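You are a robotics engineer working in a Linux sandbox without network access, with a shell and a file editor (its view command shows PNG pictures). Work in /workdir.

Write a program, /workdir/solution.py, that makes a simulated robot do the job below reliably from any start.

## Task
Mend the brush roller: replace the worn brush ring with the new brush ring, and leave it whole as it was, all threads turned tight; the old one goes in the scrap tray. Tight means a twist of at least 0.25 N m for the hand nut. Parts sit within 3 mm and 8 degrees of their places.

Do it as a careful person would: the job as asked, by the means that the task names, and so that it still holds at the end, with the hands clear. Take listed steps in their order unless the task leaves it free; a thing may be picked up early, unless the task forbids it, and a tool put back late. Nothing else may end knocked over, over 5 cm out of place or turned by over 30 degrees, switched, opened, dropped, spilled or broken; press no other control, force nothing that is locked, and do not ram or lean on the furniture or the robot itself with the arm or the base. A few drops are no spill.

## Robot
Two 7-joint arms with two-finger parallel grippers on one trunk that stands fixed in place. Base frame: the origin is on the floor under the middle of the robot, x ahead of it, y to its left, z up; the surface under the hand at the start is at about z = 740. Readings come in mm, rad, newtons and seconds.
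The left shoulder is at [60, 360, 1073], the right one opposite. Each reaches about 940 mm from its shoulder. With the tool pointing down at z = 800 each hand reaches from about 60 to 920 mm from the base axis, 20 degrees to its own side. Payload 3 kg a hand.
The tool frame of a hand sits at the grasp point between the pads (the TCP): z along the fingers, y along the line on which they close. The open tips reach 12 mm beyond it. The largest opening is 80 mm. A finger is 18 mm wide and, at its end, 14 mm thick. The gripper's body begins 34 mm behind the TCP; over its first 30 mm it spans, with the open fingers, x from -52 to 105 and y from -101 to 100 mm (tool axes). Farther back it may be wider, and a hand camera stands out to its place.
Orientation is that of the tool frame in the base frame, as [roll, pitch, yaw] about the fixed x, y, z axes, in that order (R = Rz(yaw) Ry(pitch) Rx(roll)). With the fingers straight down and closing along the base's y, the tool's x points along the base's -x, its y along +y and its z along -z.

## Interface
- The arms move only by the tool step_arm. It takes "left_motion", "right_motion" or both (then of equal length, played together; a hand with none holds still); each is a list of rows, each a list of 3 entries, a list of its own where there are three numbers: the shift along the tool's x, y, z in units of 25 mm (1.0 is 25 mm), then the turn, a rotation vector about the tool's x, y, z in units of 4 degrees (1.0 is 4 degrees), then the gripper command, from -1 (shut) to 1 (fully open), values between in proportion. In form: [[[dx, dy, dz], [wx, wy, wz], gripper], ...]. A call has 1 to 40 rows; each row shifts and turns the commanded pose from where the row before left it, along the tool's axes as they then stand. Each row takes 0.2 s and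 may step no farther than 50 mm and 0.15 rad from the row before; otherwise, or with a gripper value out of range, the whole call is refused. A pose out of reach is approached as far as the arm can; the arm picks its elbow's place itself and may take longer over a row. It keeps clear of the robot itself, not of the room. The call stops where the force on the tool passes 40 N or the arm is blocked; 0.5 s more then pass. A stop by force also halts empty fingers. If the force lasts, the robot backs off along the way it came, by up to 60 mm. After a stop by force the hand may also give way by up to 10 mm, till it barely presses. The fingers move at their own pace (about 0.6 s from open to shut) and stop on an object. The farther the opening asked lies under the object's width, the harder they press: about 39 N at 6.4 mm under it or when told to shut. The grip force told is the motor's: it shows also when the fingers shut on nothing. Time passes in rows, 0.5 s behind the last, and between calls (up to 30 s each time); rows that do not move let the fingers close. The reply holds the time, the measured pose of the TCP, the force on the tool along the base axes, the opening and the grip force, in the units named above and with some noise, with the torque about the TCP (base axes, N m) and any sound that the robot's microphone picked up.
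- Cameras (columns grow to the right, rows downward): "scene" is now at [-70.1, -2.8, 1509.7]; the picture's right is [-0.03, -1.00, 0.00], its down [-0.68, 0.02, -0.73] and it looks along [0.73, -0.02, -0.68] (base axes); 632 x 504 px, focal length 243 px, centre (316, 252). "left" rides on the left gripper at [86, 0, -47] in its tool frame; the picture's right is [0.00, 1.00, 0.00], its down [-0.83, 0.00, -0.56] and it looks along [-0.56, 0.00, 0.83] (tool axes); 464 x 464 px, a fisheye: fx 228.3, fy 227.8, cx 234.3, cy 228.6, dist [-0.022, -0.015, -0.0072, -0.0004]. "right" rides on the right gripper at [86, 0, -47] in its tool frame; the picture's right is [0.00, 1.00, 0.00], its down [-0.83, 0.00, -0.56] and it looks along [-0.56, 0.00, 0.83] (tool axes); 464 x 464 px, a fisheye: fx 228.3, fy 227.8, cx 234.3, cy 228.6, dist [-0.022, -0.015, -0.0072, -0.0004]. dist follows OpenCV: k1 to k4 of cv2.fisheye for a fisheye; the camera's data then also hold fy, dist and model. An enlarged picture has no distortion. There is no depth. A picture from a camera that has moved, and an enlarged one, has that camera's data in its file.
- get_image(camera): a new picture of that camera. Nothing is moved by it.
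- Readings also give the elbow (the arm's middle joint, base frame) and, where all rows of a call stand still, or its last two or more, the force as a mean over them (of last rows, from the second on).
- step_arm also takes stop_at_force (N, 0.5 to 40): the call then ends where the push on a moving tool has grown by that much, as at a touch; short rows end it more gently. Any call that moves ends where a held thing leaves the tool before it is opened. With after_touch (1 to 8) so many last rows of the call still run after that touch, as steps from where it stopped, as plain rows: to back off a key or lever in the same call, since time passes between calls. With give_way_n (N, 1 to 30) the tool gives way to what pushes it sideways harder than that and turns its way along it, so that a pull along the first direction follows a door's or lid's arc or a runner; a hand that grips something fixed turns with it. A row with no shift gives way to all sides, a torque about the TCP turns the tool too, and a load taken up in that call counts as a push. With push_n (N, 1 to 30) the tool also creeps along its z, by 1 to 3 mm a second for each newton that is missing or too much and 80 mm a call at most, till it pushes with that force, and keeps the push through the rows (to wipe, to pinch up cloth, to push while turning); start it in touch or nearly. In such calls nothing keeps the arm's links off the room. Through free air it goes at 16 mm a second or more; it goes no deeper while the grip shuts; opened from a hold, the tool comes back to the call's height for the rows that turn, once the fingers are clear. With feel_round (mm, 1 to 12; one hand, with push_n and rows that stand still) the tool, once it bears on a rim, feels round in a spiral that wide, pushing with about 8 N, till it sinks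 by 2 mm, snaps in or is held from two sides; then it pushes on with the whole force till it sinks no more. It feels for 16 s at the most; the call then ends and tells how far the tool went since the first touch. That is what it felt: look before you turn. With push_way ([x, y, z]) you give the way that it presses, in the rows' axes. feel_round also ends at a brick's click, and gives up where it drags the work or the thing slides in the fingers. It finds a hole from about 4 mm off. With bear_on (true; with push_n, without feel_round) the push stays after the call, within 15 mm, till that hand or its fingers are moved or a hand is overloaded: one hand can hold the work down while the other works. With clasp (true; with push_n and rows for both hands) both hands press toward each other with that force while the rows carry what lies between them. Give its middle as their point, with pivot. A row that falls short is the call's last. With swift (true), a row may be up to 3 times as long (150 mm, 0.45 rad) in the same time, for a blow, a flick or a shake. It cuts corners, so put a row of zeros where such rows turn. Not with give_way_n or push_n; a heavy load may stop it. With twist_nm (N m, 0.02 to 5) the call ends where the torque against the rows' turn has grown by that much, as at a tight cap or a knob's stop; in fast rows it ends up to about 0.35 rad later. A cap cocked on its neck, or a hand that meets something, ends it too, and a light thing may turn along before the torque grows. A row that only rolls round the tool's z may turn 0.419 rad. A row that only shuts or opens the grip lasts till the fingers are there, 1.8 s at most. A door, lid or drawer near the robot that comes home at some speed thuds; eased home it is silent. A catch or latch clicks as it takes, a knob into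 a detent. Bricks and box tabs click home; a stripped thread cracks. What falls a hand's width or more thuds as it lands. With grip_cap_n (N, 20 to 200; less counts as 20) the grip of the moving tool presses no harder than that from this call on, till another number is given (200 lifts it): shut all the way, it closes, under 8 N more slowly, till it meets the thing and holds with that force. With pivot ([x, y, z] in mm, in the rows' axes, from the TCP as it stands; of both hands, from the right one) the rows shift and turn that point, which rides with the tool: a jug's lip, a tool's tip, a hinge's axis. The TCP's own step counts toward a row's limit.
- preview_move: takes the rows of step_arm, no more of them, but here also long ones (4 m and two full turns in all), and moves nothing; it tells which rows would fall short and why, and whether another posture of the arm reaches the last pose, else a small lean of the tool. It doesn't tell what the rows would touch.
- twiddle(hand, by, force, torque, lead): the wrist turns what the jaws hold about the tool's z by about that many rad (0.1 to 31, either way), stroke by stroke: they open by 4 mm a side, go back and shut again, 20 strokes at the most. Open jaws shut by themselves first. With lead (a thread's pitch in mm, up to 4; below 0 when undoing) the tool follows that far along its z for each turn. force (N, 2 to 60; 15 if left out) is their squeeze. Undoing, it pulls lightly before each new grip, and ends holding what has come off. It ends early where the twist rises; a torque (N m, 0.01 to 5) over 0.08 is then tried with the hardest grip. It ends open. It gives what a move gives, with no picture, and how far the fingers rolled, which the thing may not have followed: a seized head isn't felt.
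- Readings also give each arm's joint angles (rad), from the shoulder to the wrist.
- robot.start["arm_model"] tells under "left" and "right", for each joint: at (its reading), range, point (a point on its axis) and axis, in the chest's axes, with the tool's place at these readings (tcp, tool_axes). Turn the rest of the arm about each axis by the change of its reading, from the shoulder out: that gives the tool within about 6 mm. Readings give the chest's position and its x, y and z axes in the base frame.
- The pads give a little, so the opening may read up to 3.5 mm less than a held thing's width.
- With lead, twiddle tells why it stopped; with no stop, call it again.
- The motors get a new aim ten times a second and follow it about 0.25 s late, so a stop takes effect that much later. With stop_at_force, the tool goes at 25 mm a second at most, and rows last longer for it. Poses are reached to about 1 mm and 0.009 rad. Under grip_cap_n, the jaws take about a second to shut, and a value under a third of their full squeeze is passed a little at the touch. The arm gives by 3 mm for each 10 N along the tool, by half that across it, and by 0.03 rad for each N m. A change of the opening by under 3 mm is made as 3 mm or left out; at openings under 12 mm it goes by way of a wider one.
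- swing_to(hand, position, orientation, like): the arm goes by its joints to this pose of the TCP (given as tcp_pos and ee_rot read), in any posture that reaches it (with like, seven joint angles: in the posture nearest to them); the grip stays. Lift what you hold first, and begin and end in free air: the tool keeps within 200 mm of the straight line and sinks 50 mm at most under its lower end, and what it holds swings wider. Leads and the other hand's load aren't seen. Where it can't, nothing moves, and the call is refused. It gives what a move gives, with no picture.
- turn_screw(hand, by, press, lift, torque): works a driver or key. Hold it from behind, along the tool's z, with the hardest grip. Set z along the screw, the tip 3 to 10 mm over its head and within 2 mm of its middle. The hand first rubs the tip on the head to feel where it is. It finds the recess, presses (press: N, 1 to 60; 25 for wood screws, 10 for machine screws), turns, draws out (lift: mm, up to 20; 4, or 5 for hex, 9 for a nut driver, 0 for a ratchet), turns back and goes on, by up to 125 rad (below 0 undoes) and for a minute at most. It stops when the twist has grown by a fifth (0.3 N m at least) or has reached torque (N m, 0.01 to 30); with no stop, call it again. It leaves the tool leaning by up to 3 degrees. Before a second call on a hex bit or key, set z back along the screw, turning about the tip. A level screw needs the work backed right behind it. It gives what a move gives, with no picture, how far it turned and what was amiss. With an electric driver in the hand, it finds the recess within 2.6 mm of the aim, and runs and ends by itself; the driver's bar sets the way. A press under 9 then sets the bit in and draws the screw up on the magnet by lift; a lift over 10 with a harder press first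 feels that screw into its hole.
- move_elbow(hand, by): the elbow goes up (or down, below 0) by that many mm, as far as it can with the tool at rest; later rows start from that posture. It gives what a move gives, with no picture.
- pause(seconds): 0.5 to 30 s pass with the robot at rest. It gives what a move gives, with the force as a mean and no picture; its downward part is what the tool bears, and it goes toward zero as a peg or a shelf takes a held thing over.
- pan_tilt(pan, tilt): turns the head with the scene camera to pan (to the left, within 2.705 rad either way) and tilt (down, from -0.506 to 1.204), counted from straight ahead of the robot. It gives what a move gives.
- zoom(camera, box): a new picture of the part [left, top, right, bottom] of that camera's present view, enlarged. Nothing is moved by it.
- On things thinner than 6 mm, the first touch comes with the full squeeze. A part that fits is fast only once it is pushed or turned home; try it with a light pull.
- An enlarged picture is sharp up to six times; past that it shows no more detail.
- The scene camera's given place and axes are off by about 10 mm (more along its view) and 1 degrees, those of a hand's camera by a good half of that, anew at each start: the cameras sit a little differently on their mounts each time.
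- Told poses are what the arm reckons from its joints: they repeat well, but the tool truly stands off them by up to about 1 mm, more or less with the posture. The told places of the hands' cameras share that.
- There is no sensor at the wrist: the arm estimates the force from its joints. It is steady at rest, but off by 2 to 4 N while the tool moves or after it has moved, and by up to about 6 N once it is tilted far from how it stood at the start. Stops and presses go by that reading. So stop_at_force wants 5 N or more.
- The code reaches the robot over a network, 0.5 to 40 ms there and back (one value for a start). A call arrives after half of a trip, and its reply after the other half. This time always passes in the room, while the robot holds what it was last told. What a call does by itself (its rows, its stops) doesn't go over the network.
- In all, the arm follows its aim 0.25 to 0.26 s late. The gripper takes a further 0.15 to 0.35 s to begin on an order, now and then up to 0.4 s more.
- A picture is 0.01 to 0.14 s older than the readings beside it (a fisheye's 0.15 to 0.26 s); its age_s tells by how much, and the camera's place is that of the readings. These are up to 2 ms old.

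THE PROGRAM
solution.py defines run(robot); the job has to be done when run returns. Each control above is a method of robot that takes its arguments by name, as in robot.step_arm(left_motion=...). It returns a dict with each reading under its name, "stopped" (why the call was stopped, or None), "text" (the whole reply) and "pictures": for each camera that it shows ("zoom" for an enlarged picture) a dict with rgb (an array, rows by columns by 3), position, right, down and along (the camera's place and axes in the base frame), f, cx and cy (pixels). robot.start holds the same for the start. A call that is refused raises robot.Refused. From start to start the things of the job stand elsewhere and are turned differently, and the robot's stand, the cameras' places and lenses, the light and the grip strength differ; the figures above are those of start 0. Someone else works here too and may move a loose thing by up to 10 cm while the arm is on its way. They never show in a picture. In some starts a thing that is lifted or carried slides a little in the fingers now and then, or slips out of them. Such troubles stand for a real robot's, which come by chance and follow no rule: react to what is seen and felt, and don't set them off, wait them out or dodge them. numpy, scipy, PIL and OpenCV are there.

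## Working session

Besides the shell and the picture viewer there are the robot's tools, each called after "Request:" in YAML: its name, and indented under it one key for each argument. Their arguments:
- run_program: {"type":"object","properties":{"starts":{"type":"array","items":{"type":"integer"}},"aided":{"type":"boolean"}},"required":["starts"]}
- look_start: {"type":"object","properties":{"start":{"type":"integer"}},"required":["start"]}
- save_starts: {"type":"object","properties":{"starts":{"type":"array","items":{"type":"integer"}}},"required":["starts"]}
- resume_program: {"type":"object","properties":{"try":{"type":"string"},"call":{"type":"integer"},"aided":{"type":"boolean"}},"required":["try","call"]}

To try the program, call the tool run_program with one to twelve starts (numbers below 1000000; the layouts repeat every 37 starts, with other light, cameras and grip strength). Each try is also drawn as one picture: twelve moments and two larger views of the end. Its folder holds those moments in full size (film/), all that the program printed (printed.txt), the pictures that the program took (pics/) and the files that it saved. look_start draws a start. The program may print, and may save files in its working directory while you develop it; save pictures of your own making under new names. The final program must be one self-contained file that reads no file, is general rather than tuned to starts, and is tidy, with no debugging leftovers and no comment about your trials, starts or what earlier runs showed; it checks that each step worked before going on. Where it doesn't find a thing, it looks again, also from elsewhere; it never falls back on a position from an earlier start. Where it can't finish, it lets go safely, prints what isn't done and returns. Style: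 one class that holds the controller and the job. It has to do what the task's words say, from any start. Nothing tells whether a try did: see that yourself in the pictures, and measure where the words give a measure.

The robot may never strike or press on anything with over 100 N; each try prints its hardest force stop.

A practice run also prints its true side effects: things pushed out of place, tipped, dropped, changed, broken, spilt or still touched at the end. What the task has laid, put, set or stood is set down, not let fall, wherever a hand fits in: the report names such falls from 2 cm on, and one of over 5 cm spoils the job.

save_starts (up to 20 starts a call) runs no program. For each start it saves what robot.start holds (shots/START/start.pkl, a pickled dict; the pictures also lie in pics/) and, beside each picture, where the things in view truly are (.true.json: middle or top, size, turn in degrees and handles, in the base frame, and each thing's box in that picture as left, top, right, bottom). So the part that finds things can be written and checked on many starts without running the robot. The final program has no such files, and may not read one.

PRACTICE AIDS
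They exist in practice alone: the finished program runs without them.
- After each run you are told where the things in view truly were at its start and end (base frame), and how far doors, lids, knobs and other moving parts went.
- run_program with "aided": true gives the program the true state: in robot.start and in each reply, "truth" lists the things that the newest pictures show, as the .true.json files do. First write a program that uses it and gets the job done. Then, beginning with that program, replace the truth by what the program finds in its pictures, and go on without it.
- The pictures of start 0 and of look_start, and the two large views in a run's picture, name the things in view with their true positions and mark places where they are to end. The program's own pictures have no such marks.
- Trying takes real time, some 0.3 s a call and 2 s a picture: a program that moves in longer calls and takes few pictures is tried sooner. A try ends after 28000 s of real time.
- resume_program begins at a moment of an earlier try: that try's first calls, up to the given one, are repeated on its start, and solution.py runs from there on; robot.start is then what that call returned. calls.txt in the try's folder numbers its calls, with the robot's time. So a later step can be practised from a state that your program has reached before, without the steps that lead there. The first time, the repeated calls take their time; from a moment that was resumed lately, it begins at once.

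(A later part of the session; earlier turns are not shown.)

```bash
cd /workdir && sed -n 480,960p dev/job.py
```

```text
    def snap(self, camera):
        return self.view(camera, self.robot.get_image(camera=camera)["pictures"][camera])

    def close_up(self, hand, middle, radius):
        """An enlarged picture of the level disc round a point, by a hand's camera."""
        position, axes = self.measured_pose(hand)
        shift, turn = self.mount[hand]
        lens = dict(self.robot.start["pictures"][hand], position=position + axes @ shift)
        lens["right"], lens["down"], lens["along"] = (axes @ turn).T
        rim = [middle + spin(angle)[:, 0] * radius for angle in range(0, 360, 30)]
        pixels = self.project(self.view(hand, lens), np.array(rim))
        centre = (pixels.max(axis=0) + pixels.min(axis=0)) / 2
        size = lens["rgb"].shape[0]
        half = np.clip(np.ptp(pixels, axis=0).max() / 2, size / 12, size / 3)
        centre = np.clip(centre, half + 1, size - half - 1)
        box = [int(round(edge)) for edge in np.r_[centre - half, centre + half]]
        return self.view(hand, self.robot.zoom(camera=hand, box=box)["pictures"]["zoom"])

    def project(self, view, points):
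        picture = view.picture
        ray = (points - view.origin) @ view.axes
        off_axis = np.maximum(np.linalg.norm(ray[..., :2], axis=-1), 1e-9)
        if picture.get("model") == "fisheye":
            angle = np.arctan2(off_axis, ray[..., 2])
            bent = angle * (1 + sum(k * angle ** (2 * i + 2) for i, k in enumerate(picture["dist"])))
            scale = np.where(angle < 1.1, bent / off_axis, 1e3)
        else:
            scale = 1 / np.maximum(ray[..., 2], 1e-3)
        focal = [picture["f"], picture.get("fy", picture["f"])]
        return ray[..., :2] * scale[..., None] * focal + [picture["cx"], picture["cy"]]

    @staticmethod
    def cast(view, points, middle):
        """Where a camera sees points on the level plane through a point, counted from that point."""
        rays = points - view.origin
        return (view.origin + rays * (middle[2] - view.origin[2]) / rays[..., 2:] - middle)[..., :2]

    def rectify(self, view, middle, half, step):
        """The log colours of a level square round a point (NaN out of view)."""
        pixels = self.project(view, square(middle, half, step)) - 0.5
        blur = max(0.6, 0.5 * step * view.picture["f"] / np.linalg.norm(middle - view.origin))
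        image = cv2.GaussianBlur(view.picture["rgb"].astype(np.float32), (0, 0), blur)
        return cv2.remap(np.log(image + 8), np.clip(pixels, -10, 1e4).astype(np.float32), None,
                         cv2.INTER_LINEAR, borderValue=(np.nan,) * 3)

    def learn_wood(self, view, middle):
        """Notes the commonest tint round a point, the bench's; all colours are judged against it."""
        plane = self.rectify(view, np.r_[middle[:2], self.bench], 300, CELL).reshape(-1, 3)
        tints = (plane - plane[:, 1:2])[np.isfinite(plane[:, 1])][:, [0, 2]]
        likes = [np.linalg.norm(tints - tint, axis=1) < 0.05 for tint in tints[::97]]
        self.wood[view.camera] = np.median(tints[max(likes, key=np.sum)], axis=0)

    def colours(self, view, middle, half, step):
        """Masks of each colour over a level square."""
        plane = self.rectify(view, middle, half, step)
        red, blue = ((plane - plane[..., 1:2])[..., [0, 2]] - self.wood[view.camera]).transpose(2, 0, 1)
        wood, brown = np.hypot(red, blue) < 0.085, (red > -0.15) & (red < 0.3) & (abs(blue) < 0.25)
        shade = np.median(plane[wood, 1]) if wood.any() else 0.0
        return {"seen": np.isfinite(red),
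                "wood": wood,
                "brown": brown,
                "dark": brown & (plane[..., 1] < shade - 0.45),
                "red": (red > 0.15) & (blue > -0.1) & (red + blue > 0.35),
                "orange": (red > 0.18) & (blue < -0.08) & (blue > -red - 0.35),
                "yellow": (blue < -0.35) & (abs(red) < 0.3),
                "brass": (blue < -0.2) & (red > -0.3),
                "green": (red < -0.4) & (blue < 0.3),
                "grey": (red > -0.36) & (red < -0.06) & (blue > 0.1)}

    def colour_share(self, view, middle, half, step, colour, band):
        """For each place of a part's top, the share of a band round it that has the colour."""
        inner, outer, depth = band
        radius = apart(square(np.zeros(3), outer, step), np.zeros(2))
        kernel = ((radius >= inner) & (radius <= outer)).astype(np.float32)
        mask = self.colours(view, middle - up(depth), half, step)[colour].astype(np.float32)
        return cv2.filter2D(mask, -1, kernel / kernel.sum(), borderType=cv2.BORDER_CONSTANT)

    def edges(self, view, middle, half, step):
        """Edge directions over a level square as doubled angles, evened out in contrast."""
        plane = self.rectify(view, middle, half, step)
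        dx, dy = (np.nan_to_num(d) for d in np.gradient(cv2.GaussianBlur(plane, (0, 0), 1), axis=(0, 1)))
        energy = (dx * dx + dy * dy).sum(axis=2)
        norm = 0.5 * energy + cv2.GaussianBlur(energy, (0, 0), 3) + 1e-4
        return np.dstack([(dy * dy - dx * dx).sum(axis=2), -2 * (dx * dy).sum(axis=2)]) / norm[..., None]

    @staticmethod
    def doubled(tangents):
        return np.column_stack([tangents[:, 0] ** 2 - tangents[:, 1] ** 2,
                                2 * tangents[:, 0] * tangents[:, 1]])

    @staticmethod
    def peak(score, middle, step):
        index = np.unravel_index(np.argmax(score), score.shape)
        return middle + np.r_[(np.array(index) - len(score) // 2) * step, 0], float(score[index])

    def match(self, view, name, middle, reach, step):
        """The best match of a part's outline and colour within reach of a point."""
        kind = KINDS[name]
        half, span = reach + kind.radius + 4, int(kind.radius / step) + 3
        fields = {depth: self.edges(view, middle - up(depth), half, step)
                  for depth in {line[2] for line in kind.outline}}
        grid = square(middle, half, step)
        weight = (apart(grid, middle) <= reach) * 1.0
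        for known, place in self.lying.items():
            weight *= known == name or apart(grid, place.top) > 30
        if kind.colour:
            share = self.colour_share(view, middle, half, step, kind.colour, kind.band)
            weight *= np.clip(share / 0.4, 0, 1)
        best = Place(middle)
        for yaw in np.arange(0, kind.period or 1, 6.0):
            turn, score = spin(yaw)[:2, :2], 0
            for points, tangents, depth in kind.outline:
                kernel = np.zeros((2 * span + 1, 2 * span + 1, 2), np.float32)
                cells = np.round(points @ turn.T / step).astype(int) + span
                np.add.at(kernel, tuple(cells.T), self.doubled(tangents @ turn.T) / len(points))
                score += sum(cv2.filter2D(fields[depth][..., i], -1, kernel[..., i]) for i in (0, 1))
            top, value = self.peak(score * weight / len(kind.outline), middle, step)
            if value > best.score:
                best = Place(top, yaw, score=value)
        return best

    def refine(self, view, name, place, free="xyw"):
        """Fits a part's outline closely; free names what may change: x, y, z, w (yaw), t (tilt)."""
        kind = KINDS[name]
        chosen = [i for i, key in enumerate("xyzwtt") if key in free and (key != "w" or kind.period)]
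        start = np.r_[place.top, place.yaw, place.tilt]
        unit = np.array([1.0, 1.0, 3.0, 3.0, 3.0, 3.0])
        for step in (0.5, 0.25):
            middle = start[:3].copy()
            fields = {depth: self.edges(view, middle - up(depth), kind.radius + 8, step)
                      for depth in {line[2] for line in kind.outline}}

            def misfit(change):
                pose = start.copy()
                pose[chosen] += change * unit[chosen]
                turn = rotation(np.radians([pose[4], pose[5], 0])) @ spin(pose[3])
                total = 0.0
                for points, tangents, depth in kind.outline:
                    line = points @ turn[:, :2].T - depth * turn[:, 2] + pose[:3]
                    cells = self.cast(view, line, middle - up(depth)) / step + len(fields[depth]) // 2
                    found = cv2.remap(fields[depth], cells[None, :, ::-1].astype(np.float32), None,
                                      cv2.INTER_LINEAR)[0]
                    total += (found * self.doubled(tangents @ turn[:2, :2].T)).sum(axis=1).mean()
                return -total / len(kind.outline)

            simplex = np.vstack([np.zeros(len(chosen)), step * np.eye(len(chosen))])
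            fit = minimize(misfit, simplex[0], method="Nelder-Mead",
                           options={"initial_simplex": simplex, "xatol": 0.02, "fatol": 1e-3})
            start[chosen] += fit.x * unit[chosen]
        return Place(start[:3], wrap(start[3], kind.period), start[4:], -fit.fun)

    def sight(self, hand, name, top, reach=12, free="xyw"):
        """Looks for a part near a point with a hand's camera; None if it is not there."""
        if reach > 30:
            view = self.close_up(hand, top, KINDS[name].radius + reach)
            top, reach = self.match(view, name, top, reach, 1.0).top, 10
        view = self.close_up(hand, top, KINDS[name].radius + reach + 4)
        rough = self.match(view, name, top, reach, 0.6)
        place = self.refine(view, name, rough, free)
        return place if min(rough.score, place.score) > 0.25 else None

    def fit_solid(self, views, name, middle):
        """The pose in which a part's shape best covers its colours in several views."""
        kind, half = KINDS[name], 110
        rim = np.array([spin(angle)[:, 0] for angle in range(0, 360, 15)])
        cylinders = [np.vstack([radius * rim + up(depth - kind.height / 2) for depth in (upper, lower)])
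                     for radius, upper, lower, _ in kind.solid]
        evidence = []
        for view in views:
            masks = self.colours(view, middle, half, 1.0)
            evidence.append(np.array([0.0 * masks["wood"]] + [2.0 * masks[c[3]] - 1 for c in kind.solid]))

        def cover(pose):
            axes, found = tool_axes(*pose[3:]), []
            for view, maps in zip(views, evidence):
                labels = np.zeros(maps.shape[1:], np.uint8)
                eye = (view.origin - pose[:3]) @ axes[:, 2]
                for index in np.argsort([-abs(eye - points[:, 2].mean()) for points in cylinders]):
                    cells = self.cast(view, cylinders[index] @ axes.T + pose[:3], middle) + half
                    hull = cv2.convexHull((16 * cells[:, ::-1]).astype(np.int32))
                    cv2.fillConvexPoly(labels, hull, int(index) + 1, shift=4)
                covered = np.nonzero(labels)
                found.append(maps[(labels[covered], *covered)])
            return np.concatenate(found)

        bounds = [(middle[0] - 45, middle[0] + 45), (middle[1] - 45, middle[1] + 45),
                  (self.bench + kind.height / 2 - 2, self.bench + 60), (-270, 270), (0, 180)]
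        pose = differential_evolution(lambda pose: -cover(pose).sum(), bounds, strategy="rand1bin",
                                      popsize=12, maxiter=70, recombination=0.9, polish=False, seed=0).x
        top = pose[:3] - tool_axes(*pose[3:])[:, 2] * kind.height / 2
        return Place(top, 0.0, -pose[4] * spin(pose[3])[:2, 1], cover(pose).mean())

    def look_down_on(self, point, height):
        """Brings a hand's camera over a point, the working hand's if it can; gives the hand."""
        for hand in self.hands():
            for heading in (130, 90, 200, 270, 330):
                stance = Stance(hand, np.r_[point[:2], self.bench + height], -heading * SIDE[hand], 35.0)
                if self.can_take(stance):
                    self.use(hand)
                    self.travel(stance)
                    return hand
        return self.look_down_on(point, TRAVEL) if height < TRAVEL else None

    def viewpoints(self, hand, top):
        stances = [Stance(hand, top + up(height), -heading * SIDE[hand], lean)
                   for heading, lean, height in VIEWPOINTS]
        return [stance for stance in stances if self.can_take(stance, room=15)]

    def look_round(self, hand, top, radius):
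        """Close-ups of the surroundings of a point from as many sides as a hand can get to."""
        views = []
        for stance in self.viewpoints(hand, top):
            with suppress(Trouble):
                self.travel(stance)
                views.append(self.close_up(hand, top, radius))
        return views

    def fit_mount(self, hand, rays, top):
        """Corrects a hand camera's mount until its rays meet; gives that point and their misses."""
        def misfit(values):
            self.mount_error[hand] = values[:6] * [1, 1, 1, 0.01, 0.01, 0.01]
            errors = [values[:3] / 15, values[3:6] / 2.5, [(values[8] - top[2]) / 8]]
            for picture, ray in rays:
                view = self.view(hand, picture)
                seen = (values[6:] - view.origin) @ view.axes
                errors.append(seen[:2] - ray[:2] * seen[2] / ray[2])
            return np.concatenate(errors)

        fit = least_squares(misfit, np.r_[np.zeros(6), top], loss="soft_l1", f_scale=0.6)
        return fit.x[6:], np.abs(misfit(fit.x)[7:]).reshape(-1, 2).max(axis=1)

    def calibrate(self, hand, name, top):
        """Finds how a hand's camera sits from several views of one part; gives the part's top."""
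        pictures = [view.picture for view in self.look_round(hand, top, KINDS[name].radius + 24)]
        found = top
        for reach in (22, 4):
            rays = []
            for view in (self.view(hand, picture) for picture in pictures):
                place = self.refine(view, name, self.match(view, name, found, reach, 0.6), "xyzw")
                if place.score > 0.25:
                    rays.append((view.picture, (place.top - view.origin) @ view.axes))
            found, misses = self.fit_mount(hand, rays, top)
        if np.sum(misses < 1.5) < max(3, 0.7 * len(pictures)):
            self.mount_error[hand] = np.zeros(6)
            return None
        self.calibrated.add(hand)
        return found

    def calibrate_on_bench(self, hand):
        """Calibrates a hand's camera on a level part, first on that seen from the most sides."""
        tops = {name: place.top for name, place in self.lying.items() if not place.tilt.any()}
        names = sorted(tops, key=lambda name: -len(self.viewpoints(hand, tops[name])))
        return any(self.calibrate(hand, name, tops[name]) is not None for name in names)

    # ------------------------------------------------------------------ the bench as a whole

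    def find_roller(self, view, middle):
        """The nut's top: a red knob over two green rings."""
        score = self.colour_share(view, middle + up(NUT_TOP), 800, CELL, "red", (0, 16, 4))
        toward = np.r_[(view.origin - middle)[:2], 0]
        for height in (45, 133):
            front = middle + up(height) + 45 * toward / np.linalg.norm(toward)
            score = score * self.colour_share(view, front, 800, CELL, "green", (0, 14, 0))
        top, value = self.peak(score, middle + up(NUT_TOP), CELL)
        return Place(top, score=value) if value > 0.1 else None

    def find_ring(self, view, middle, roller):
        """The new ring: green bristles round a pale hub, away from the roller."""
        middle = middle + up(RING_HEIGHT)
        score = (self.colour_share(view, middle, 800, CELL, "green", (28, 44, 16))
                 * self.colour_share(view, middle, 800, CELL, "grey", (0, 22, 2))
                 * (0.3 + self.colour_share(view, middle, 800, CELL, "wood", (62, 76, 20))))
        score[apart(square(middle, 800, CELL), roller) < 85] = 0
        top, value = self.peak(score, middle, CELL)
        return Place(top, score=value) if value > 0.2 else None

    def find_tray(self, view, middle, half):
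        """The scrap tray: a yellow box with bare bench round it; its top is its floor."""
        middle = np.r_[middle[:2], self.bench + TRAY[2] * 0.6]
        masks = self.colours(view, middle, half, CELL)
        evidence = masks["yellow"].astype(np.float32) - masks["wood"]
        grid = square(np.zeros(3), 136, CELL)[..., :2]
        best = None
        for yaw in range(0, 180, 6):
            beyond = (np.abs(grid @ spin(yaw)[:2, :2]) - np.array(TRAY[:2]) / 2).max(axis=2)
            kernel = ((beyond < 0) / np.sum(beyond < 0)
                      - ((beyond > 0) & (beyond < 25)) / np.sum(beyond < 0)).astype(np.float32)
            score = cv2.filter2D(evidence, -1, kernel, borderType=cv2.BORDER_CONSTANT)
            inside = cv2.filter2D(masks["yellow"].astype(np.float32), -1, np.maximum(kernel, 0))
            top, value = self.peak(score * (inside > 0.3), middle, CELL)
            if value > (best.score if best else 0.5):
                best = Place(np.r_[top[:2], self.bench + TRAY_FLOOR], yaw, score=value)
        return best

    def hidden(self, view, grid, margin):
        """Which points of a level grid lie at or behind the roller, the tray or a known part."""
        hidden = np.zeros(grid.shape[:2], bool)
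        obstacles = self.obstacles()
        for x, y, radius, top in obstacles[:len(obstacles) - len(self.clutter)]:
            for z in np.r_[np.arange(self.bench, top, 20), top]:
                stretch = (view.origin[2] - grid[0, 0, 2]) / (view.origin[2] - z)
                shadow = view.origin[:2] + stretch * ([x, y] - view.origin[:2])
                hidden |= apart(grid, shadow) < stretch * radius + margin
        return hidden

    def wood_behind(self, views, middle):
        """Which points of a level grid have bare bench behind them, in the first view that has them."""
        wood = False
        for view in reversed(views):
            masks = self.colours(view, middle, REACH, CELL)
            wood = np.where(masks["seen"], masks["wood"], wood)
        return wood

    def map_bench(self, views):
        """Notes the bare parts of the bench, and everything else on it as clutter."""
        middle = np.r_[self.shaft.top[0], 0, self.bench]
        grid = square(middle, REACH, CELL)
        bare = cv2.medianBlur(self.wood_behind(views, middle).astype(np.uint8), 5)
        known = self.hidden(views[0], grid, 24) | (apart(grid, self.tray.top) < 155)
        room = cv2.distanceTransform(bare, cv2.DIST_L2, 5) * CELL
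        self.bare = np.dstack([grid[..., :2], room])[::5, ::5].reshape(-1, 3)
        standing = (bare == 0) & ~known
        heights = np.zeros(bare.shape)
        for height in range(15, 256, 15):
            heights[standing] = height
            standing &= ~self.wood_behind(views, middle + up(height))
        heights = cv2.dilate(heights, np.ones((4, 4)))[::4, ::4]
        cells = grid[::4, ::4, :2][heights > 0]
        clutter = np.column_stack([cells, np.full(len(cells), 10), self.bench + heights[heights > 0]])
        self.clutter = clutter[cells[:, 0] > middle[0] - 280]

    def survey(self):
        """Finds roller, new ring and tray with the head's camera; gives the view that shows them."""
        middle = np.array([700.0, 0.0, self.bench])
        for pan, tilt in ((0.0, 0.75), (0.0, 0.8), (0.4, 0.75), (-0.4, 0.75), (0.0, 0.6)):
            self.robot.pan_tilt(pan=pan, tilt=tilt)
            view = self.snap("scene")
            self.learn_wood(view, middle)
            self.shaft = self.find_roller(view, middle)
            self.tray = self.find_tray(view, middle, 800)
            ring = self.shaft and self.find_ring(view, middle, self.shaft.top)
            if ring and self.tray:
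                self.lying["new ring"] = ring
                return view
            for hand in SIDE:
                self.retire(hand)
        raise Trouble("roller, new ring and scrap tray were not all found")

    def get_bearings(self):
        """Surveys the bench, chooses the working hand and measures the roller with its camera."""
        views = [self.survey()]
        self.map_bench(views)
        for hand in SIDE:
            self.learn_wood(self.view(hand, self.robot.start["pictures"][hand]), self.shaft.top)
            self.retire(hand)
            views.append(self.snap(hand))
        self.worker = "left" if self.shaft.top[1] > 0 else "right"
        hand = self.look_down_on(self.shaft.top, TRAVEL + 40)
        place = hand and self.sight(hand, "hand nut", self.shaft.top, 80)
        self.use(self.worker)
        top = place and self.calibrate(self.worker, "hand nut", place.top)
        if top is None:
            self.retire(self.worker)
            raise Trouble("the hand nut is not seen clearly on the roller")
        shift = np.r_[(top - self.shaft.top)[:2], top[2] - NUT_TOP - self.bench]
        self.bench += shift[2]
        self.scene_shift += shift
        self.shaft = Place(np.r_[top[:2], self.bench + STUD_TOP])
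        self.tray = self.tray._replace(top=self.tray.top + shift)
        self.lying["new ring"] = Place(self.lying["new ring"].top + shift)
        self.map_bench([self.view(view.camera, view.picture) for view in views])

    # ------------------------------------------------------------------ finding parts

    def hands(self):
        """Both hands, the working one first."""
        return self.worker, other(self.worker)

    def use(self, hand):
        """Clears the other hand out of the way."""
        self.retire(other(hand))

    def seat(self, name):
        """Where a part's top is in the whole roller."""
        above = STACK[:STACK.index("worn ring" if name == "new ring" else name)]
        return np.r_[self.shaft.top[:2], self.bench + NUT_TOP - sum(KINDS[n].height for n in above)]

    @staticmethod
    def plain_heading(hand, lean):
        return -SIDE[hand] * (90.0 if lean > 25 else 180.0)

    @staticmethod
    def headings(hand, first):
        """The headings that the wrist allows, those whole sixths of a turn from the first foremost."""
        turns = sorted(range(-330, 331, 15), key=lambda turn: (turn % 60 != 0, abs(turn)))
        return [first + turn for turn in turns if 75 <= -SIDE[hand] * (first + turn) <= 400]

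    def over_shaft(self, name, height=TRAVEL):
        hand, lean = self.worker, KINDS[name].lean
        point = np.r_[self.shaft.top[:2], self.bench + height]
        return Stance(hand, point, self.plain_heading(hand, lean), lean)

    def is_at_seat(self, name, top):
        """A part that catches on the way down does so well over its seat; the nut by its thread."""
        return abs(top[2] - self.seat(name)[2]) < (4.5 if name == "hand nut" else 8)

    def find_on_shaft(self, name):
        """Looks for a part on the shaft, at its seat or caught higher up; None if it is not there."""
        hand, seat = self.worker, self.seat(name)
        self.use(hand)
        self.travel(self.over_shaft(name))
        best, enough = None, 0.35 if name == "spacer" else 0.55     # the shaft hides the spacer's bore
        for height in np.arange(seat[2], self.bench + STUD_TOP + KINDS[name].height, 9):
            free = "xyzwt" if height > seat[2] else "xyzw"
            place = self.sight(hand, name, np.r_[seat[:2], height], 6, free)
            if place and place.score > (best.score if best else enough):
                best = place
                if self.is_at_seat(name, place.top):
                    return place._replace(top=np.r_[place.top[:2], seat[2]])
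        return best

    def is_seated(self, name):
        place = self.find_on_shaft(name)
        return place is not None and self.is_at_seat(name, place.top)

    def inspect(self, name, hand, heading, lean):
        """Hovers over where a loose part should lie and finds it there."""
        top = self.lying[name].top
        self.use(hand)
        if hand not in self.calibrated and not self.calibrate_on_bench(hand):
            self.lose(name, top, f"is not seen clearly by the {hand} hand")
        self.travel(Stance(hand, top + up(75), heading, lean))
        place = self.sight(hand, name, top) or self.sight(hand, name, top, 40)
        if place is None or place.score < 0.45:
            self.calibrated &= {self.worker}
            self.lose(name, top, "is not where it lay")
        self.lying[name] = place
        return place

    def check_neighbours(self, point):
        """Looks whether the parts round a point still lie where they did."""
        hand = self.look_down_on(point, TRAVEL)
        for name, place in list(self.lying.items()):
            if hand and apart(place.top, point) < 260 and not self.sight(hand, name, place.top):
                self.lost[name.removeprefix(UPTURNED)] = self.lying.pop(name).top

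    def candidates(self, hand, name, middle):
        """Points within a hand's view at which a lost part may lie."""
        kind = KINDS[name]
        middle = np.r_[middle[:2], self.bench + kind.height]
        view = self.close_up(hand, middle, 200)
        places = [self.match(view, side, middle, 150, 1.0) for side in self.sides(name)]
        points = [place.top for place in sorted(places, key=lambda p: -p.score) if place.score > 0.3]
        middle = middle - up(kind.height / 2)
        grid = square(middle, 170, 2.0)
        mask = self.colours(view, middle, 170, 2.0)[max(kind.solid)[3]] & ~self.hidden(view, grid, 4)
        share = cv2.blur(mask.astype(np.float32), (int(kind.radius),) * 2)
        bare = self.bare[self.bare[:, 2] > 0]
        for _ in range(4):
            point, value = self.peak(share, middle, 2.0)
            share[apart(grid, point) < 60] = 0
            if value > 0.2 and apart(bare, point).min() < 15 + 60 * (apart(point, self.shaft.top) < 200):
                points.append(point)
        return [point for point in points if apart(self.clutter, point).min(initial=np.inf) > 10]

    @staticmethod
    def sides(name):
        return [side for side in (name, UPTURNED + name) if side in KINDS]

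    def best_side(self, name, fit):
        """Which side of a part is up, by the better of two fits; gives that side and its place."""
        fits = [(side, fit(side)) for side in self.sides(name)]
        return max((pair for pair in fits if pair[1]), key=lambda pair: pair[1].score,
                   default=(name, Place(None)))

    def examine(self, name, point):
        """Looks closely at what may be a lost part and notes how it lies; False if it is not that."""
        kind = KINDS[name]
        top = np.r_[point[:2], self.bench + kind.height]
        hand = self.look_down_on(top, 130)
        if hand is None:
```

```bash
cd /workdir && sed -n 960,1440p dev/job.py
```

```text
        if hand is None:
            return False
        side, place = self.best_side(name, lambda side: self.sight(hand, side, top, 30, "xyzwt"))
        if place.score > 0.55 and np.linalg.norm(place.tilt) < 6:
            level = place.top[2] if place.top[2] > top[2] + 5 and hand in self.calibrated else top[2]
            self.lying[side] = Place(np.r_[place.top[:2], level], place.yaw)
            return True
        if place.score > 0.75 and np.linalg.norm(place.tilt) < 30:
            self.lying[side] = place
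            return True
        views = self.look_round(hand, top + up(20), kind.radius + 60)
        solid = self.fit_solid(views[::len(views) // 4 + 1], name, top) if len(views) > 1 else None
        if solid is None or solid.score < 0.4:
            return False
        angle = np.linalg.norm(solid.tilt)
        axis = rotation(np.radians([*solid.tilt, 0]))[:, 2]
        side, place = name, solid
        if angle > 105:
            side = self.sides(name)[-1]
            place = Place(solid.top - kind.height * axis, tilt=solid.tilt * (1 - 180 / angle))
        if np.linalg.norm(place.tilt) < 35:
            view = min(views, key=lambda view: apart(view.origin, place.top))
            closer = self.best_side(name, lambda side: max(
                (self.refine(view, side, place._replace(yaw=yaw), "xyzwt") for yaw in range(0, 60, 15)),
                key=lambda fit: fit.score))
            side, place = closer if closer[1].score > 0.5 else (side, place)
        self.lying[side] = place
        return True

    def search(self, name, near):
        """Looks for a part on the bench from one place after another, ever farther from a point."""
        tried = []
        lookouts = square(near, 2 * REACH, 180).reshape(-1, 3)
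        for lookout in sorted(lookouts, key=lambda point: apart(point, near)):
            on_bench = apart(self.bare[self.bare[:, 2] > 0], lookout).min() < 100
            hand = on_bench and self.look_down_on(lookout, TRAVEL)
            for point in self.candidates(hand, name, lookout) if hand else ():
                if all(apart(point, earlier) > 25 for earlier in tried):
                    tried.append(point)
                    if self.examine(name, point):
                        return
        raise Trouble(f"the {name} is nowhere to be seen")

    # ------------------------------------------------------------------ handling parts

    def downward_grips(self, name, place, hands=SIDE, leans=LEANS):
        """The ways to take a level part from above, the plainest first."""
        for room in (12, 2):
            for lean in [KINDS[name].lean] if KINDS[name].offset else leans:
                for hand in sorted(hands, key=lambda hand: -SIDE[hand] * place.top[1]):
                    plain = self.plain_heading(hand, lean)
                    for heading in self.headings(hand, plain + wrap(place.yaw - plain, 60)):
                        if self.fits(hand, name, place.top, heading, lean, room=room):
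                            yield hand, heading, lean

    def enter_bore(self, goal, kind):
        """Lowers one finger into a part's bore, probing round for it, and the other past its rim."""
        aside = tool_pose(goal)[1][:, 1] * ((self.gap(goal.hand) + FINGER) / 2 - kind.offset)
        points = square(goal.point + aside, 2, 1).reshape(-1, 3)
        self.travel(raised(goal, 60))
        for point in sorted(points, key=lambda point: apart(point, goal.point + aside)):
            probe = goal._replace(point=point)
            if not self.move(raised(probe, kind.bite + 4), STEADY, TOUCH) or self.move(probe, 1.0, 6):
                return

    def grasp(self, name, place, hand, heading, lean, tilt=0.0):
        """Comes down on a part and shuts the jaws on it."""
        goal = self.grip_stance(hand, name, place.top, heading, lean, tilt)
        self.set_jaws(hand, self.open_for(name))
        if KINDS[name].offset:
            self.enter_bore(goal, KINDS[name])
        else:
            self.travel(raised(goal, 60))
            self.move(goal, STEADY, TOUCH)
        if self.stance(hand).point[2] < goal.point[2] + 5:
            self.set_jaws(hand, 0)
            if abs(self.gap(hand) - KINDS[name].width) < 4:
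                self.held[hand] = Hold(name, lean - tilt, place.yaw - heading)
                self.lying.pop(name, None)
                return
            self.set_jaws(hand, self.open_for(name))
        self.rise(hand, goal.point[2] + 60)
        self.give_up_on(name, place.top, "was missed by the jaws")

    def drags(self, name):
        """Pairs of stances between which the fingertips can draw a part away from what it touches."""
        top, tilt = self.lying[name].top, self.lying[name].tilt
        obstacles, downhill = self.obstacles(name), rotation(np.radians([*tilt, 0]))[:, 2]

        def merit(way):
            rooms = [self.room_round(name, top + share * way, obstacles) for share in (0.3, 0.6, 1)]
            return 3 * way @ downhill + np.minimum(rooms, 30).sum()

        ways = [DRAG * spin(angle)[:, 0] for angle in range(0, 360, 15)]
        ways = [way for way in ways if self.bare[np.argmin(apart(self.bare, top + way)), 2] > 0]
        ways = sorted(ways, key=merit, reverse=True)[:6]
        for way, lean, hand, heading in product(ways, LEANS[:4], self.hands(), range(90, 391, 45)):
            ends = [Stance(hand, top + shift + up(8), -heading * SIDE[hand], lean) for shift in (0, way)]
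            if all(self.can_take(end, 0, name, 2) for end in ends):
                yield ends

    def drag_clear(self, name):
        """Draws a part that cannot be gripped into the open; it then has to be found anew."""
        start, end = next(self.drags(name), (None, None))
        if start is None:
            raise Trouble(f"the {name} is out of reach")
        hand = start.hand
        self.use(hand)
        self.set_jaws(hand, 0)
        self.travel(raised(start, 60))
        touched = not self.move(at_height(start, self.bench + 12), STEADY, 6)
        if touched:
            to_tool = self.aim[hand][1].T
            step = (to_tool @ (end.point - start.point) / 25, np.zeros(3))
            self.play(hand, [step] * 25, push_n=TOUCH, push_way=(to_tool @ up(-1)).tolist())
            self.aim[hand] = self.measured_pose(hand)
        self.rise(hand, start.point[2] + 60)
        self.give_up_on(name, start.point, "had to be drawn into the open")

    def give_up_on(self, name, near, how):
        """Forgets where a part is that the fingers have disturbed, and checks its neighbours."""
        self.lying.pop(name, None)
        self.check_neighbours(near)
        self.lose(name, near, how)

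    def pick_up(self, name, hands=SIDE, leans=LEANS):
        """Takes a level part from above; gives the hand that holds it."""
        for _ in range(3):
            grip = next(self.downward_grips(name, self.lying[name], hands, leans), None)
            if grip is None:
                break
            place = self.inspect(name, *grip)
            closer = next(self.downward_grips(name, place, [grip[0]], leans), None)
            if closer:
                self.grasp(name, place, *closer)
                return grip[0]
        self.drag_clear(name)

    def release(self, hand):
        self.set_jaws(hand, self.open_for(self.held.pop(hand).name))

    def set_down(self, top, hand, heading, lean):
        """Carries the held part until its top is at a point and lets go; False if that is taken."""
        name = self.held[hand].name
        goal = self.grip_stance(hand, name, top, heading, lean)
        self.travel(raised(goal, 50))
        if self.move(raised(goal, 10), STEADY, TOUCH):
            self.move(raised(goal, -4), SLOW, TOUCH)
        landed = self.stance(hand).point[2] < goal.point[2] + 12
        if landed:
            self.release(hand)
            self.lying[name] = Place(top)
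        self.rise(hand, goal.point[2] + 75)
        if landed:
            self.inspect(name, hand, heading, lean)
        return landed

    def park(self, hand):
        """Lays the held part upright on the bench, where and how it is best taken up again."""
        name, slant, yaw = self.held[hand]
        kind, lean = KINDS[name], float(np.clip(slant, -25, max(55, KINDS[name].lean)))
        self.use(hand)
        if apart(self.stance(hand).point, self.shaft.top) < 15:
            self.rise(hand, self.bench + STUD_TOP + kind.height + 3, STEADY, 20)
        plain = self.plain_heading(hand, lean)
        heading = plain + wrap(self.shaft.yaw - yaw - plain, kind.period)
        if name == "worn ring":
            later, near = self.tray_grip(), (self.tray.top + [400, 0, 0]) / 2
        else:
            later, near = (self.worker, *self.over_shaft(name)[2:]), self.shaft.top - [150, 0, 0]
        now = (hand, heading, lean)
        for grips in ([now, later], [now]):
            for spot in self.free_spots(name, near):
                if all(self.fits(grip[0], name, spot, *grip[1:]) for grip in grips):
                    if self.set_down(spot, *now):
                        return
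                    self.rule_out(spot, kind.radius + 70)
                    raise Trouble(f"something is in the way where the {name} was to go")
        raise Trouble(f"there is no room to lay the {name}")

    def stand_up(self, name):
        """Takes a part that lies askew and lays it down level."""
        place, kind = self.lying[name], KINDS[name]
        angle, toward = np.linalg.norm(place.tilt), np.degrees(np.arctan2(place.tilt[0], -place.tilt[1]))
        steepest = 80 if kind.radius < 30 else 60
        slants = [kind.lean] if kind.offset else sorted(range(-30, steepest + 1, 10), key=abs)
        if kind.offset and angle < 30 and any(self.drags(name)):
            self.drag_clear(name)
        for room, slant, hand, sign in product((12, 2), slants, self.hands(), (1, -1)):
            heading = -245 * SIDE[hand] + wrap(toward + 90 - 90 * sign + 245 * SIDE[hand], 360)
            grip = (heading, sign * angle + slant, sign * angle)
            if -40 < grip[1] < 75 and self.fits(hand, name, place.top, *grip, room):
                self.use(hand)
                self.grasp(name, place, hand, *grip)
                return self.park(hand)
        self.drag_clear(name)

    def meeting(self, giver, taken):
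        """The stances in which a hand offers its part with a level axis and the other takes it."""
        given, slant, _ = self.held[giver]
        taker, end = other(giver), np.array([0, SIDE[giver] * KINDS[taken].height / 2, 0])
        spots = list(islice(self.free_spots(taken, np.array([480.0, 0.0])), 0, 80, 4))
        heading, tilt = (-270 * SIDE[giver], -90) if slant > 25 else (-90 * SIDE[giver], 90)
        for height, spot in product((150, 200, TRAVEL), spots):
            middle = np.r_[spot[:2], self.bench + height]
            offer = self.grip_stance(giver, given, middle + end, heading, slant + tilt, tilt)
            take = self.grip_stance(taker, taken, middle - end, -90 * SIDE[taker], 90, 90)
            if all(self.can_take(drawn_aside(*way)) for way in product((offer, take), (0, 45, 90))):
                return offer, take
        raise Trouble(f"there is no room to turn the {taken} over")

    def turn_over(self, given, taken):
        """Passes a part from one hand to the other, which lays it down the other way up."""
        giver = self.pick_up(given)
        taker = other(giver)
        offer, take = self.meeting(giver, taken)
        self.travel(offer)
        self.set_jaws(taker, self.open_for(taken))
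        self.travel(drawn_aside(take, 90))
        if self.move(take, STEADY, TOUCH):
            self.set_jaws(taker, 0)
        keeper = taker if abs(self.gap(taker) - KINDS[taken].width) < 4 else giver
        if keeper == taker:
            self.release(giver)
            self.held[taker] = Hold(taken, 0.0, 0.0)
        else:
            self.set_jaws(taker, 80)
        self.go(drawn_aside(self.stance(other(keeper)), 90), STEADY, 15)
        self.park(keeper)

    def recover(self):
        """Empties the hands, finds what has gone astray and sets it the right way up."""
        for hand in list(self.held):
            self.park(hand)
        for _ in range(12):
            askew = [name for name, place in self.lying.items() if np.linalg.norm(place.tilt) > 6]
            upturned = [name for name in self.lying if name.startswith(UPTURNED)]
            if self.lost:
                name, near = next(iter(self.lost.items()))
                for hand in SIDE:
                    self.rise(hand, min(self.stance(hand).point[2] + 30, self.bench + TRAVEL), STEADY, 15)
                    self.set_jaws(hand, 80)
                over_shaft = name == self.topmost and apart(near, self.shaft.top) < 90
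                if not (over_shaft and self.find_on_shaft(name)):
                    self.search(name, near)
                del self.lost[name]
            elif askew:
                self.stand_up(askew[0])
            elif upturned:
                self.turn_over(upturned[0], upturned[0].removeprefix(UPTURNED))
            else:
                return
        raise Trouble("the parts on the bench cannot be put in order")

    def attempt(self, step, *arguments):
        """Repeats a step until it works; each step can begin from wherever its part is."""
        for left in reversed(range(TRIES)):
            try:
                self.recover()
                return step(*arguments)
            except Trouble as trouble:
                if not left:
                    raise
                print("trying again:", trouble)

    # ------------------------------------------------------------------ steps of the job

    def twiddle(self, until, **options):
        """Turns the nut stroke by stroke; True once the robot gives the awaited reason to stop."""
        hand = self.worker
        for _ in range(4):
            self.reading = self.robot.twiddle(hand=hand, force=30, **options)
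            self.aim[hand] = self.measured_pose(hand)
            self.opening[hand] = 0.0 if self.reading[hand + "_finger_force"] > 5 else self.gap(hand)
            if until in (self.reading["stopped"] or ""):
                return True
        return False

    def unscrew(self, place):
        """Turns the nut off the stud, or lifts it off if it only lies on top."""
        hand, name = self.worker, "hand nut"
        if self.nut_axis is None:
            self.nut_axis = place.top[:2]
        heading = self.over_shaft(name).heading + wrap(place.yaw, 60)
        self.set_jaws(hand, self.open_for(name))
        grip = self.grip_stance(hand, name, place.top, heading, 0)
        self.go(grip, STEADY, TOUCH)
        loose = False
        if not self.is_at_seat(name, place.top):
            self.set_jaws(hand, 0)
            loose = self.move(raised(grip, 12), SLOW, TOUCH)
        if not loose and not self.twiddle("come off", by=-31, lead=-PITCH):
            raise Trouble("the hand nut does not come off")
        self.set_jaws(hand, 0)
        self.held[hand] = Hold(name, 0.0, 0.0)

    def work_on(self, name):
        self.topmost, self.stack = name, self.seat(name)[2] - self.bench

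    def take_off(self, name):
        """Takes the topmost part off the shaft and lays it on the bench."""
        self.work_on(name)
        if name in self.lying:
            return
        place = self.find_on_shaft(name)
        if place is None:
            self.lose(name, self.shaft.top, "is not seen on the roller")
        if name == "hand nut":
            self.unscrew(self.sight(self.worker, name, place.top) or place)
        else:
            self.grasp(name, place._replace(yaw=self.shaft.yaw), self.worker, *self.over_shaft(name)[2:])
        self.park(self.worker)

    def measure_shaft(self):
        """Finds the bare shaft's axis and how its hexagon is turned."""
        self.use(self.worker)
        self.travel(self.over_shaft("shaft", STUD_TOP + 25))
        place = self.sight(self.worker, "shaft", self.shaft.top, 8)
        if place is None:
            raise Trouble("the shaft's tip is not seen")
        self.shaft = place

    def tray_grip(self):
        for grip in self.downward_grips("worn ring", Place(self.tray.top + up(RING_HEIGHT))):
            return grip
        raise Trouble("no hand reaches the scrap tray")

    def look_for_tray(self, hand, heading, lean):
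        """Finds the tray anew with a hand's camera, or else with the head's."""
        behind = self.tray.top - 50 * spin(heading)[:, 0]
        stance = Stance(hand, np.r_[behind[:2], self.bench + TRAVEL], heading, lean)
        self.travel(stance if self.can_take(stance) else at_height(stance._replace(point=self.tray.top),
                                                                   self.bench + TRAVEL))
        tray = self.find_tray(self.snap(hand), self.tray.top, 280)
        if tray is None:
            self.retire(hand)
            tray = self.find_tray(self.snap("scene"), self.tray.top, 400)
        if tray is None:
            raise Trouble("the scrap tray is not seen")
        self.tray = tray

    def scrap(self):
        """Lays the worn ring in the scrap tray."""
        name = "worn ring"
        hand, heading, lean = self.tray_grip()
        if not any(self.downward_grips(name, self.lying[name], [hand], [lean])):
            self.park(self.pick_up(name))
        self.pick_up(name, [hand], [lean])
        self.look_for_tray(hand, heading, lean)
        top = self.tray.top + up(RING_HEIGHT)
        heading = next((h for h in self.headings(hand, heading)
                        if self.fits(hand, name, top, h, lean, room=6)), None)
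        if heading is None or not self.set_down(top, hand, heading, lean):
            raise Trouble("the worn ring does not go into the scrap tray")
        if not self.is_scrapped():
            raise Trouble("the worn ring is not in the scrap tray")

    def is_scrapped(self):
        """Looks whether the worn ring lies well within the tray."""
        hand, heading, lean = self.tray_grip()
        top = self.lying["worn ring"].top
        self.use(hand)
        self.look_for_tray(hand, heading, lean)
        if not self.sight(hand, "worn ring", top):
            self.lose("worn ring", top, "is not where it lay")
        inside = (top - self.tray.top) @ spin(self.tray.yaw)
        return np.abs(inside[:2]).max() < min(TRAY[:2]) / 2 - 30

    def check_scrap(self):
        if not self.is_scrapped():
            self.scrap()

    def grip_heading(self, name):
        """A heading for taking a loose part so that it will fit the shaft; None if there is none."""
        kind, place = KINDS[name], self.lying[name]
        first = self.over_shaft(name).heading + wrap(place.yaw - self.shaft.yaw, kind.period)
        for turn in (0, 60, -60, 120) if kind.period else (0, 20, -20, 45, 70):
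            heading = first - turn * SIDE[self.worker]
            if self.fits(self.worker, name, place.top, heading, kind.lean, room=7):
                return heading
        return None

    def take_up(self, name):
        """Takes a loose part in the grip with which it goes on the shaft."""
        hand, lean = self.worker, KINDS[name].lean
        for _ in range(4):
            heading = self.grip_heading(name)
            if heading is None:
                self.rule_out(self.lying[name].top, 60)
                self.park(self.pick_up(name))
                continue
            place = self.inspect(name, hand, heading, lean)
            heading = self.grip_heading(name)
            if heading is not None:
                return self.grasp(name, place, hand, heading, lean)
        raise Trouble(f"the {name} cannot be taken up")

    def line_up(self, name):
        """Brings the held part over the shaft's tip; gives the stance in which it will be seated."""
        hand, kind = self.worker, KINDS[name]
        self.travel(self.over_shaft(name))
        now = self.stance(hand)
        bite = self.grip_stance(hand, name, np.zeros(3), now.heading, now.lean).point
        place = self.sight(hand, name, now.point - bite, 10, "xyzwt")
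        if place is None or np.linalg.norm(place.tilt) > 4:
            raise Trouble(f"the {name} has shifted in the fingers")
        position, axes = self.measured_pose(hand)
        offset = position + GRIP_AHEAD * axes[:, 2] - place.top
        turn = wrap(self.shaft.yaw - place.yaw, kind.period)
        seat = self.seat(name) if kind.lean else np.r_[self.nut_axis, self.seat(name)[2]]
        goal = now._replace(point=seat + spin(turn) @ offset, heading=now.heading + turn)
        self.go(at_height(goal, self.bench + STUD_TOP + kind.height + 8))
        return goal

    def slide_on(self, name):
        """Lowers the held part down the shaft and lets go of it on its seat."""
        hand, tip = self.worker, self.bench + STUD_TOP + KINDS[name].height
        for _ in range(2):
            goal = self.line_up(name)
            entered = at_height(goal, max(tip - 36, goal.point[2] + 8))
            if self.move(entered, SLOW, TOUCH) and self.move(raised(goal, 8), STEADY, TOUCH):
                self.move(raised(goal, -7), SLOW, TOUCH)
            if self.stance(hand).point[2] < goal.point[2] + 11:
                return self.release(hand)
            self.rise(hand, tip + 3, STEADY, 20)
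        raise Trouble(f"the {name} does not go down the shaft")

    def screw_on(self):
        """Sets the held nut on the stud and turns it until it is tight."""
        hand, goal = self.worker, self.line_up("hand nut")
        self.move(raised(goal, 5), SLOW, 6)
        if self.stance(hand).point[2] > goal.point[2] + 13:
            self.hold_still(hand, 3, push_n=8, feel_round=4)
            self.aim[hand] = self.measured_pose(hand)
            self.check_hold(hand)
        if self.stance(hand).point[2] > goal.point[2] + 13:
            raise Trouble("the hand nut does not find the stud")
        del self.held[hand]
        if not self.twiddle("torque", by=31, lead=PITCH, torque=NUT_TORQUE):
            raise Trouble("the hand nut does not get tight")

    def put_on(self, name):
        """Takes a loose part and fits it in its place on the roller."""
        self.work_on(name)
        if name not in self.lying:
            if name != "hand nut" and self.is_seated(name):
                return
            self.take_off(name)
        self.take_up(name)
        if name == "hand nut":
            self.screw_on()
        else:
            self.slide_on(name)
        if not self.is_seated(name):
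            raise Trouble(f"the {name} is not seen in its place")

    def let_go(self):
        """Leaves nothing in the hands and takes them out of the way."""
        for hand in list(self.held):
            with suppress(Trouble, self.robot.Refused):
                self.park(hand)
        for hand in SIDE:
            with suppress(Trouble, self.robot.Refused):
                if hand in self.held:
                    self.move(at_height(self.stance(hand), self.bench + 8), STEADY, TOUCH)
                    self.release(hand)
            with suppress(Trouble, self.robot.Refused):
                self.set_jaws(hand, 80)
                self.retire(hand)

    def run(self):
        steps = [("find the roller, the new ring and the tray", self.get_bearings)]
        steps += [(f"take off the {name}", self.take_off, name) for name in STACK]
        steps += [("measure the shaft", self.measure_shaft), ("scrap the worn ring", self.scrap)]
        steps += [(f"put on the {name}", self.put_on, name) for name in ["new ring"] + STACK[-2::-1]]
        steps += [("check that the worn ring is still in the tray", self.check_scrap)]
        try:
            while steps:
                self.attempt(*steps[0][1:])
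                steps.pop(0)
            print("done: the roller has its new ring and the worn one is in the scrap tray")
```

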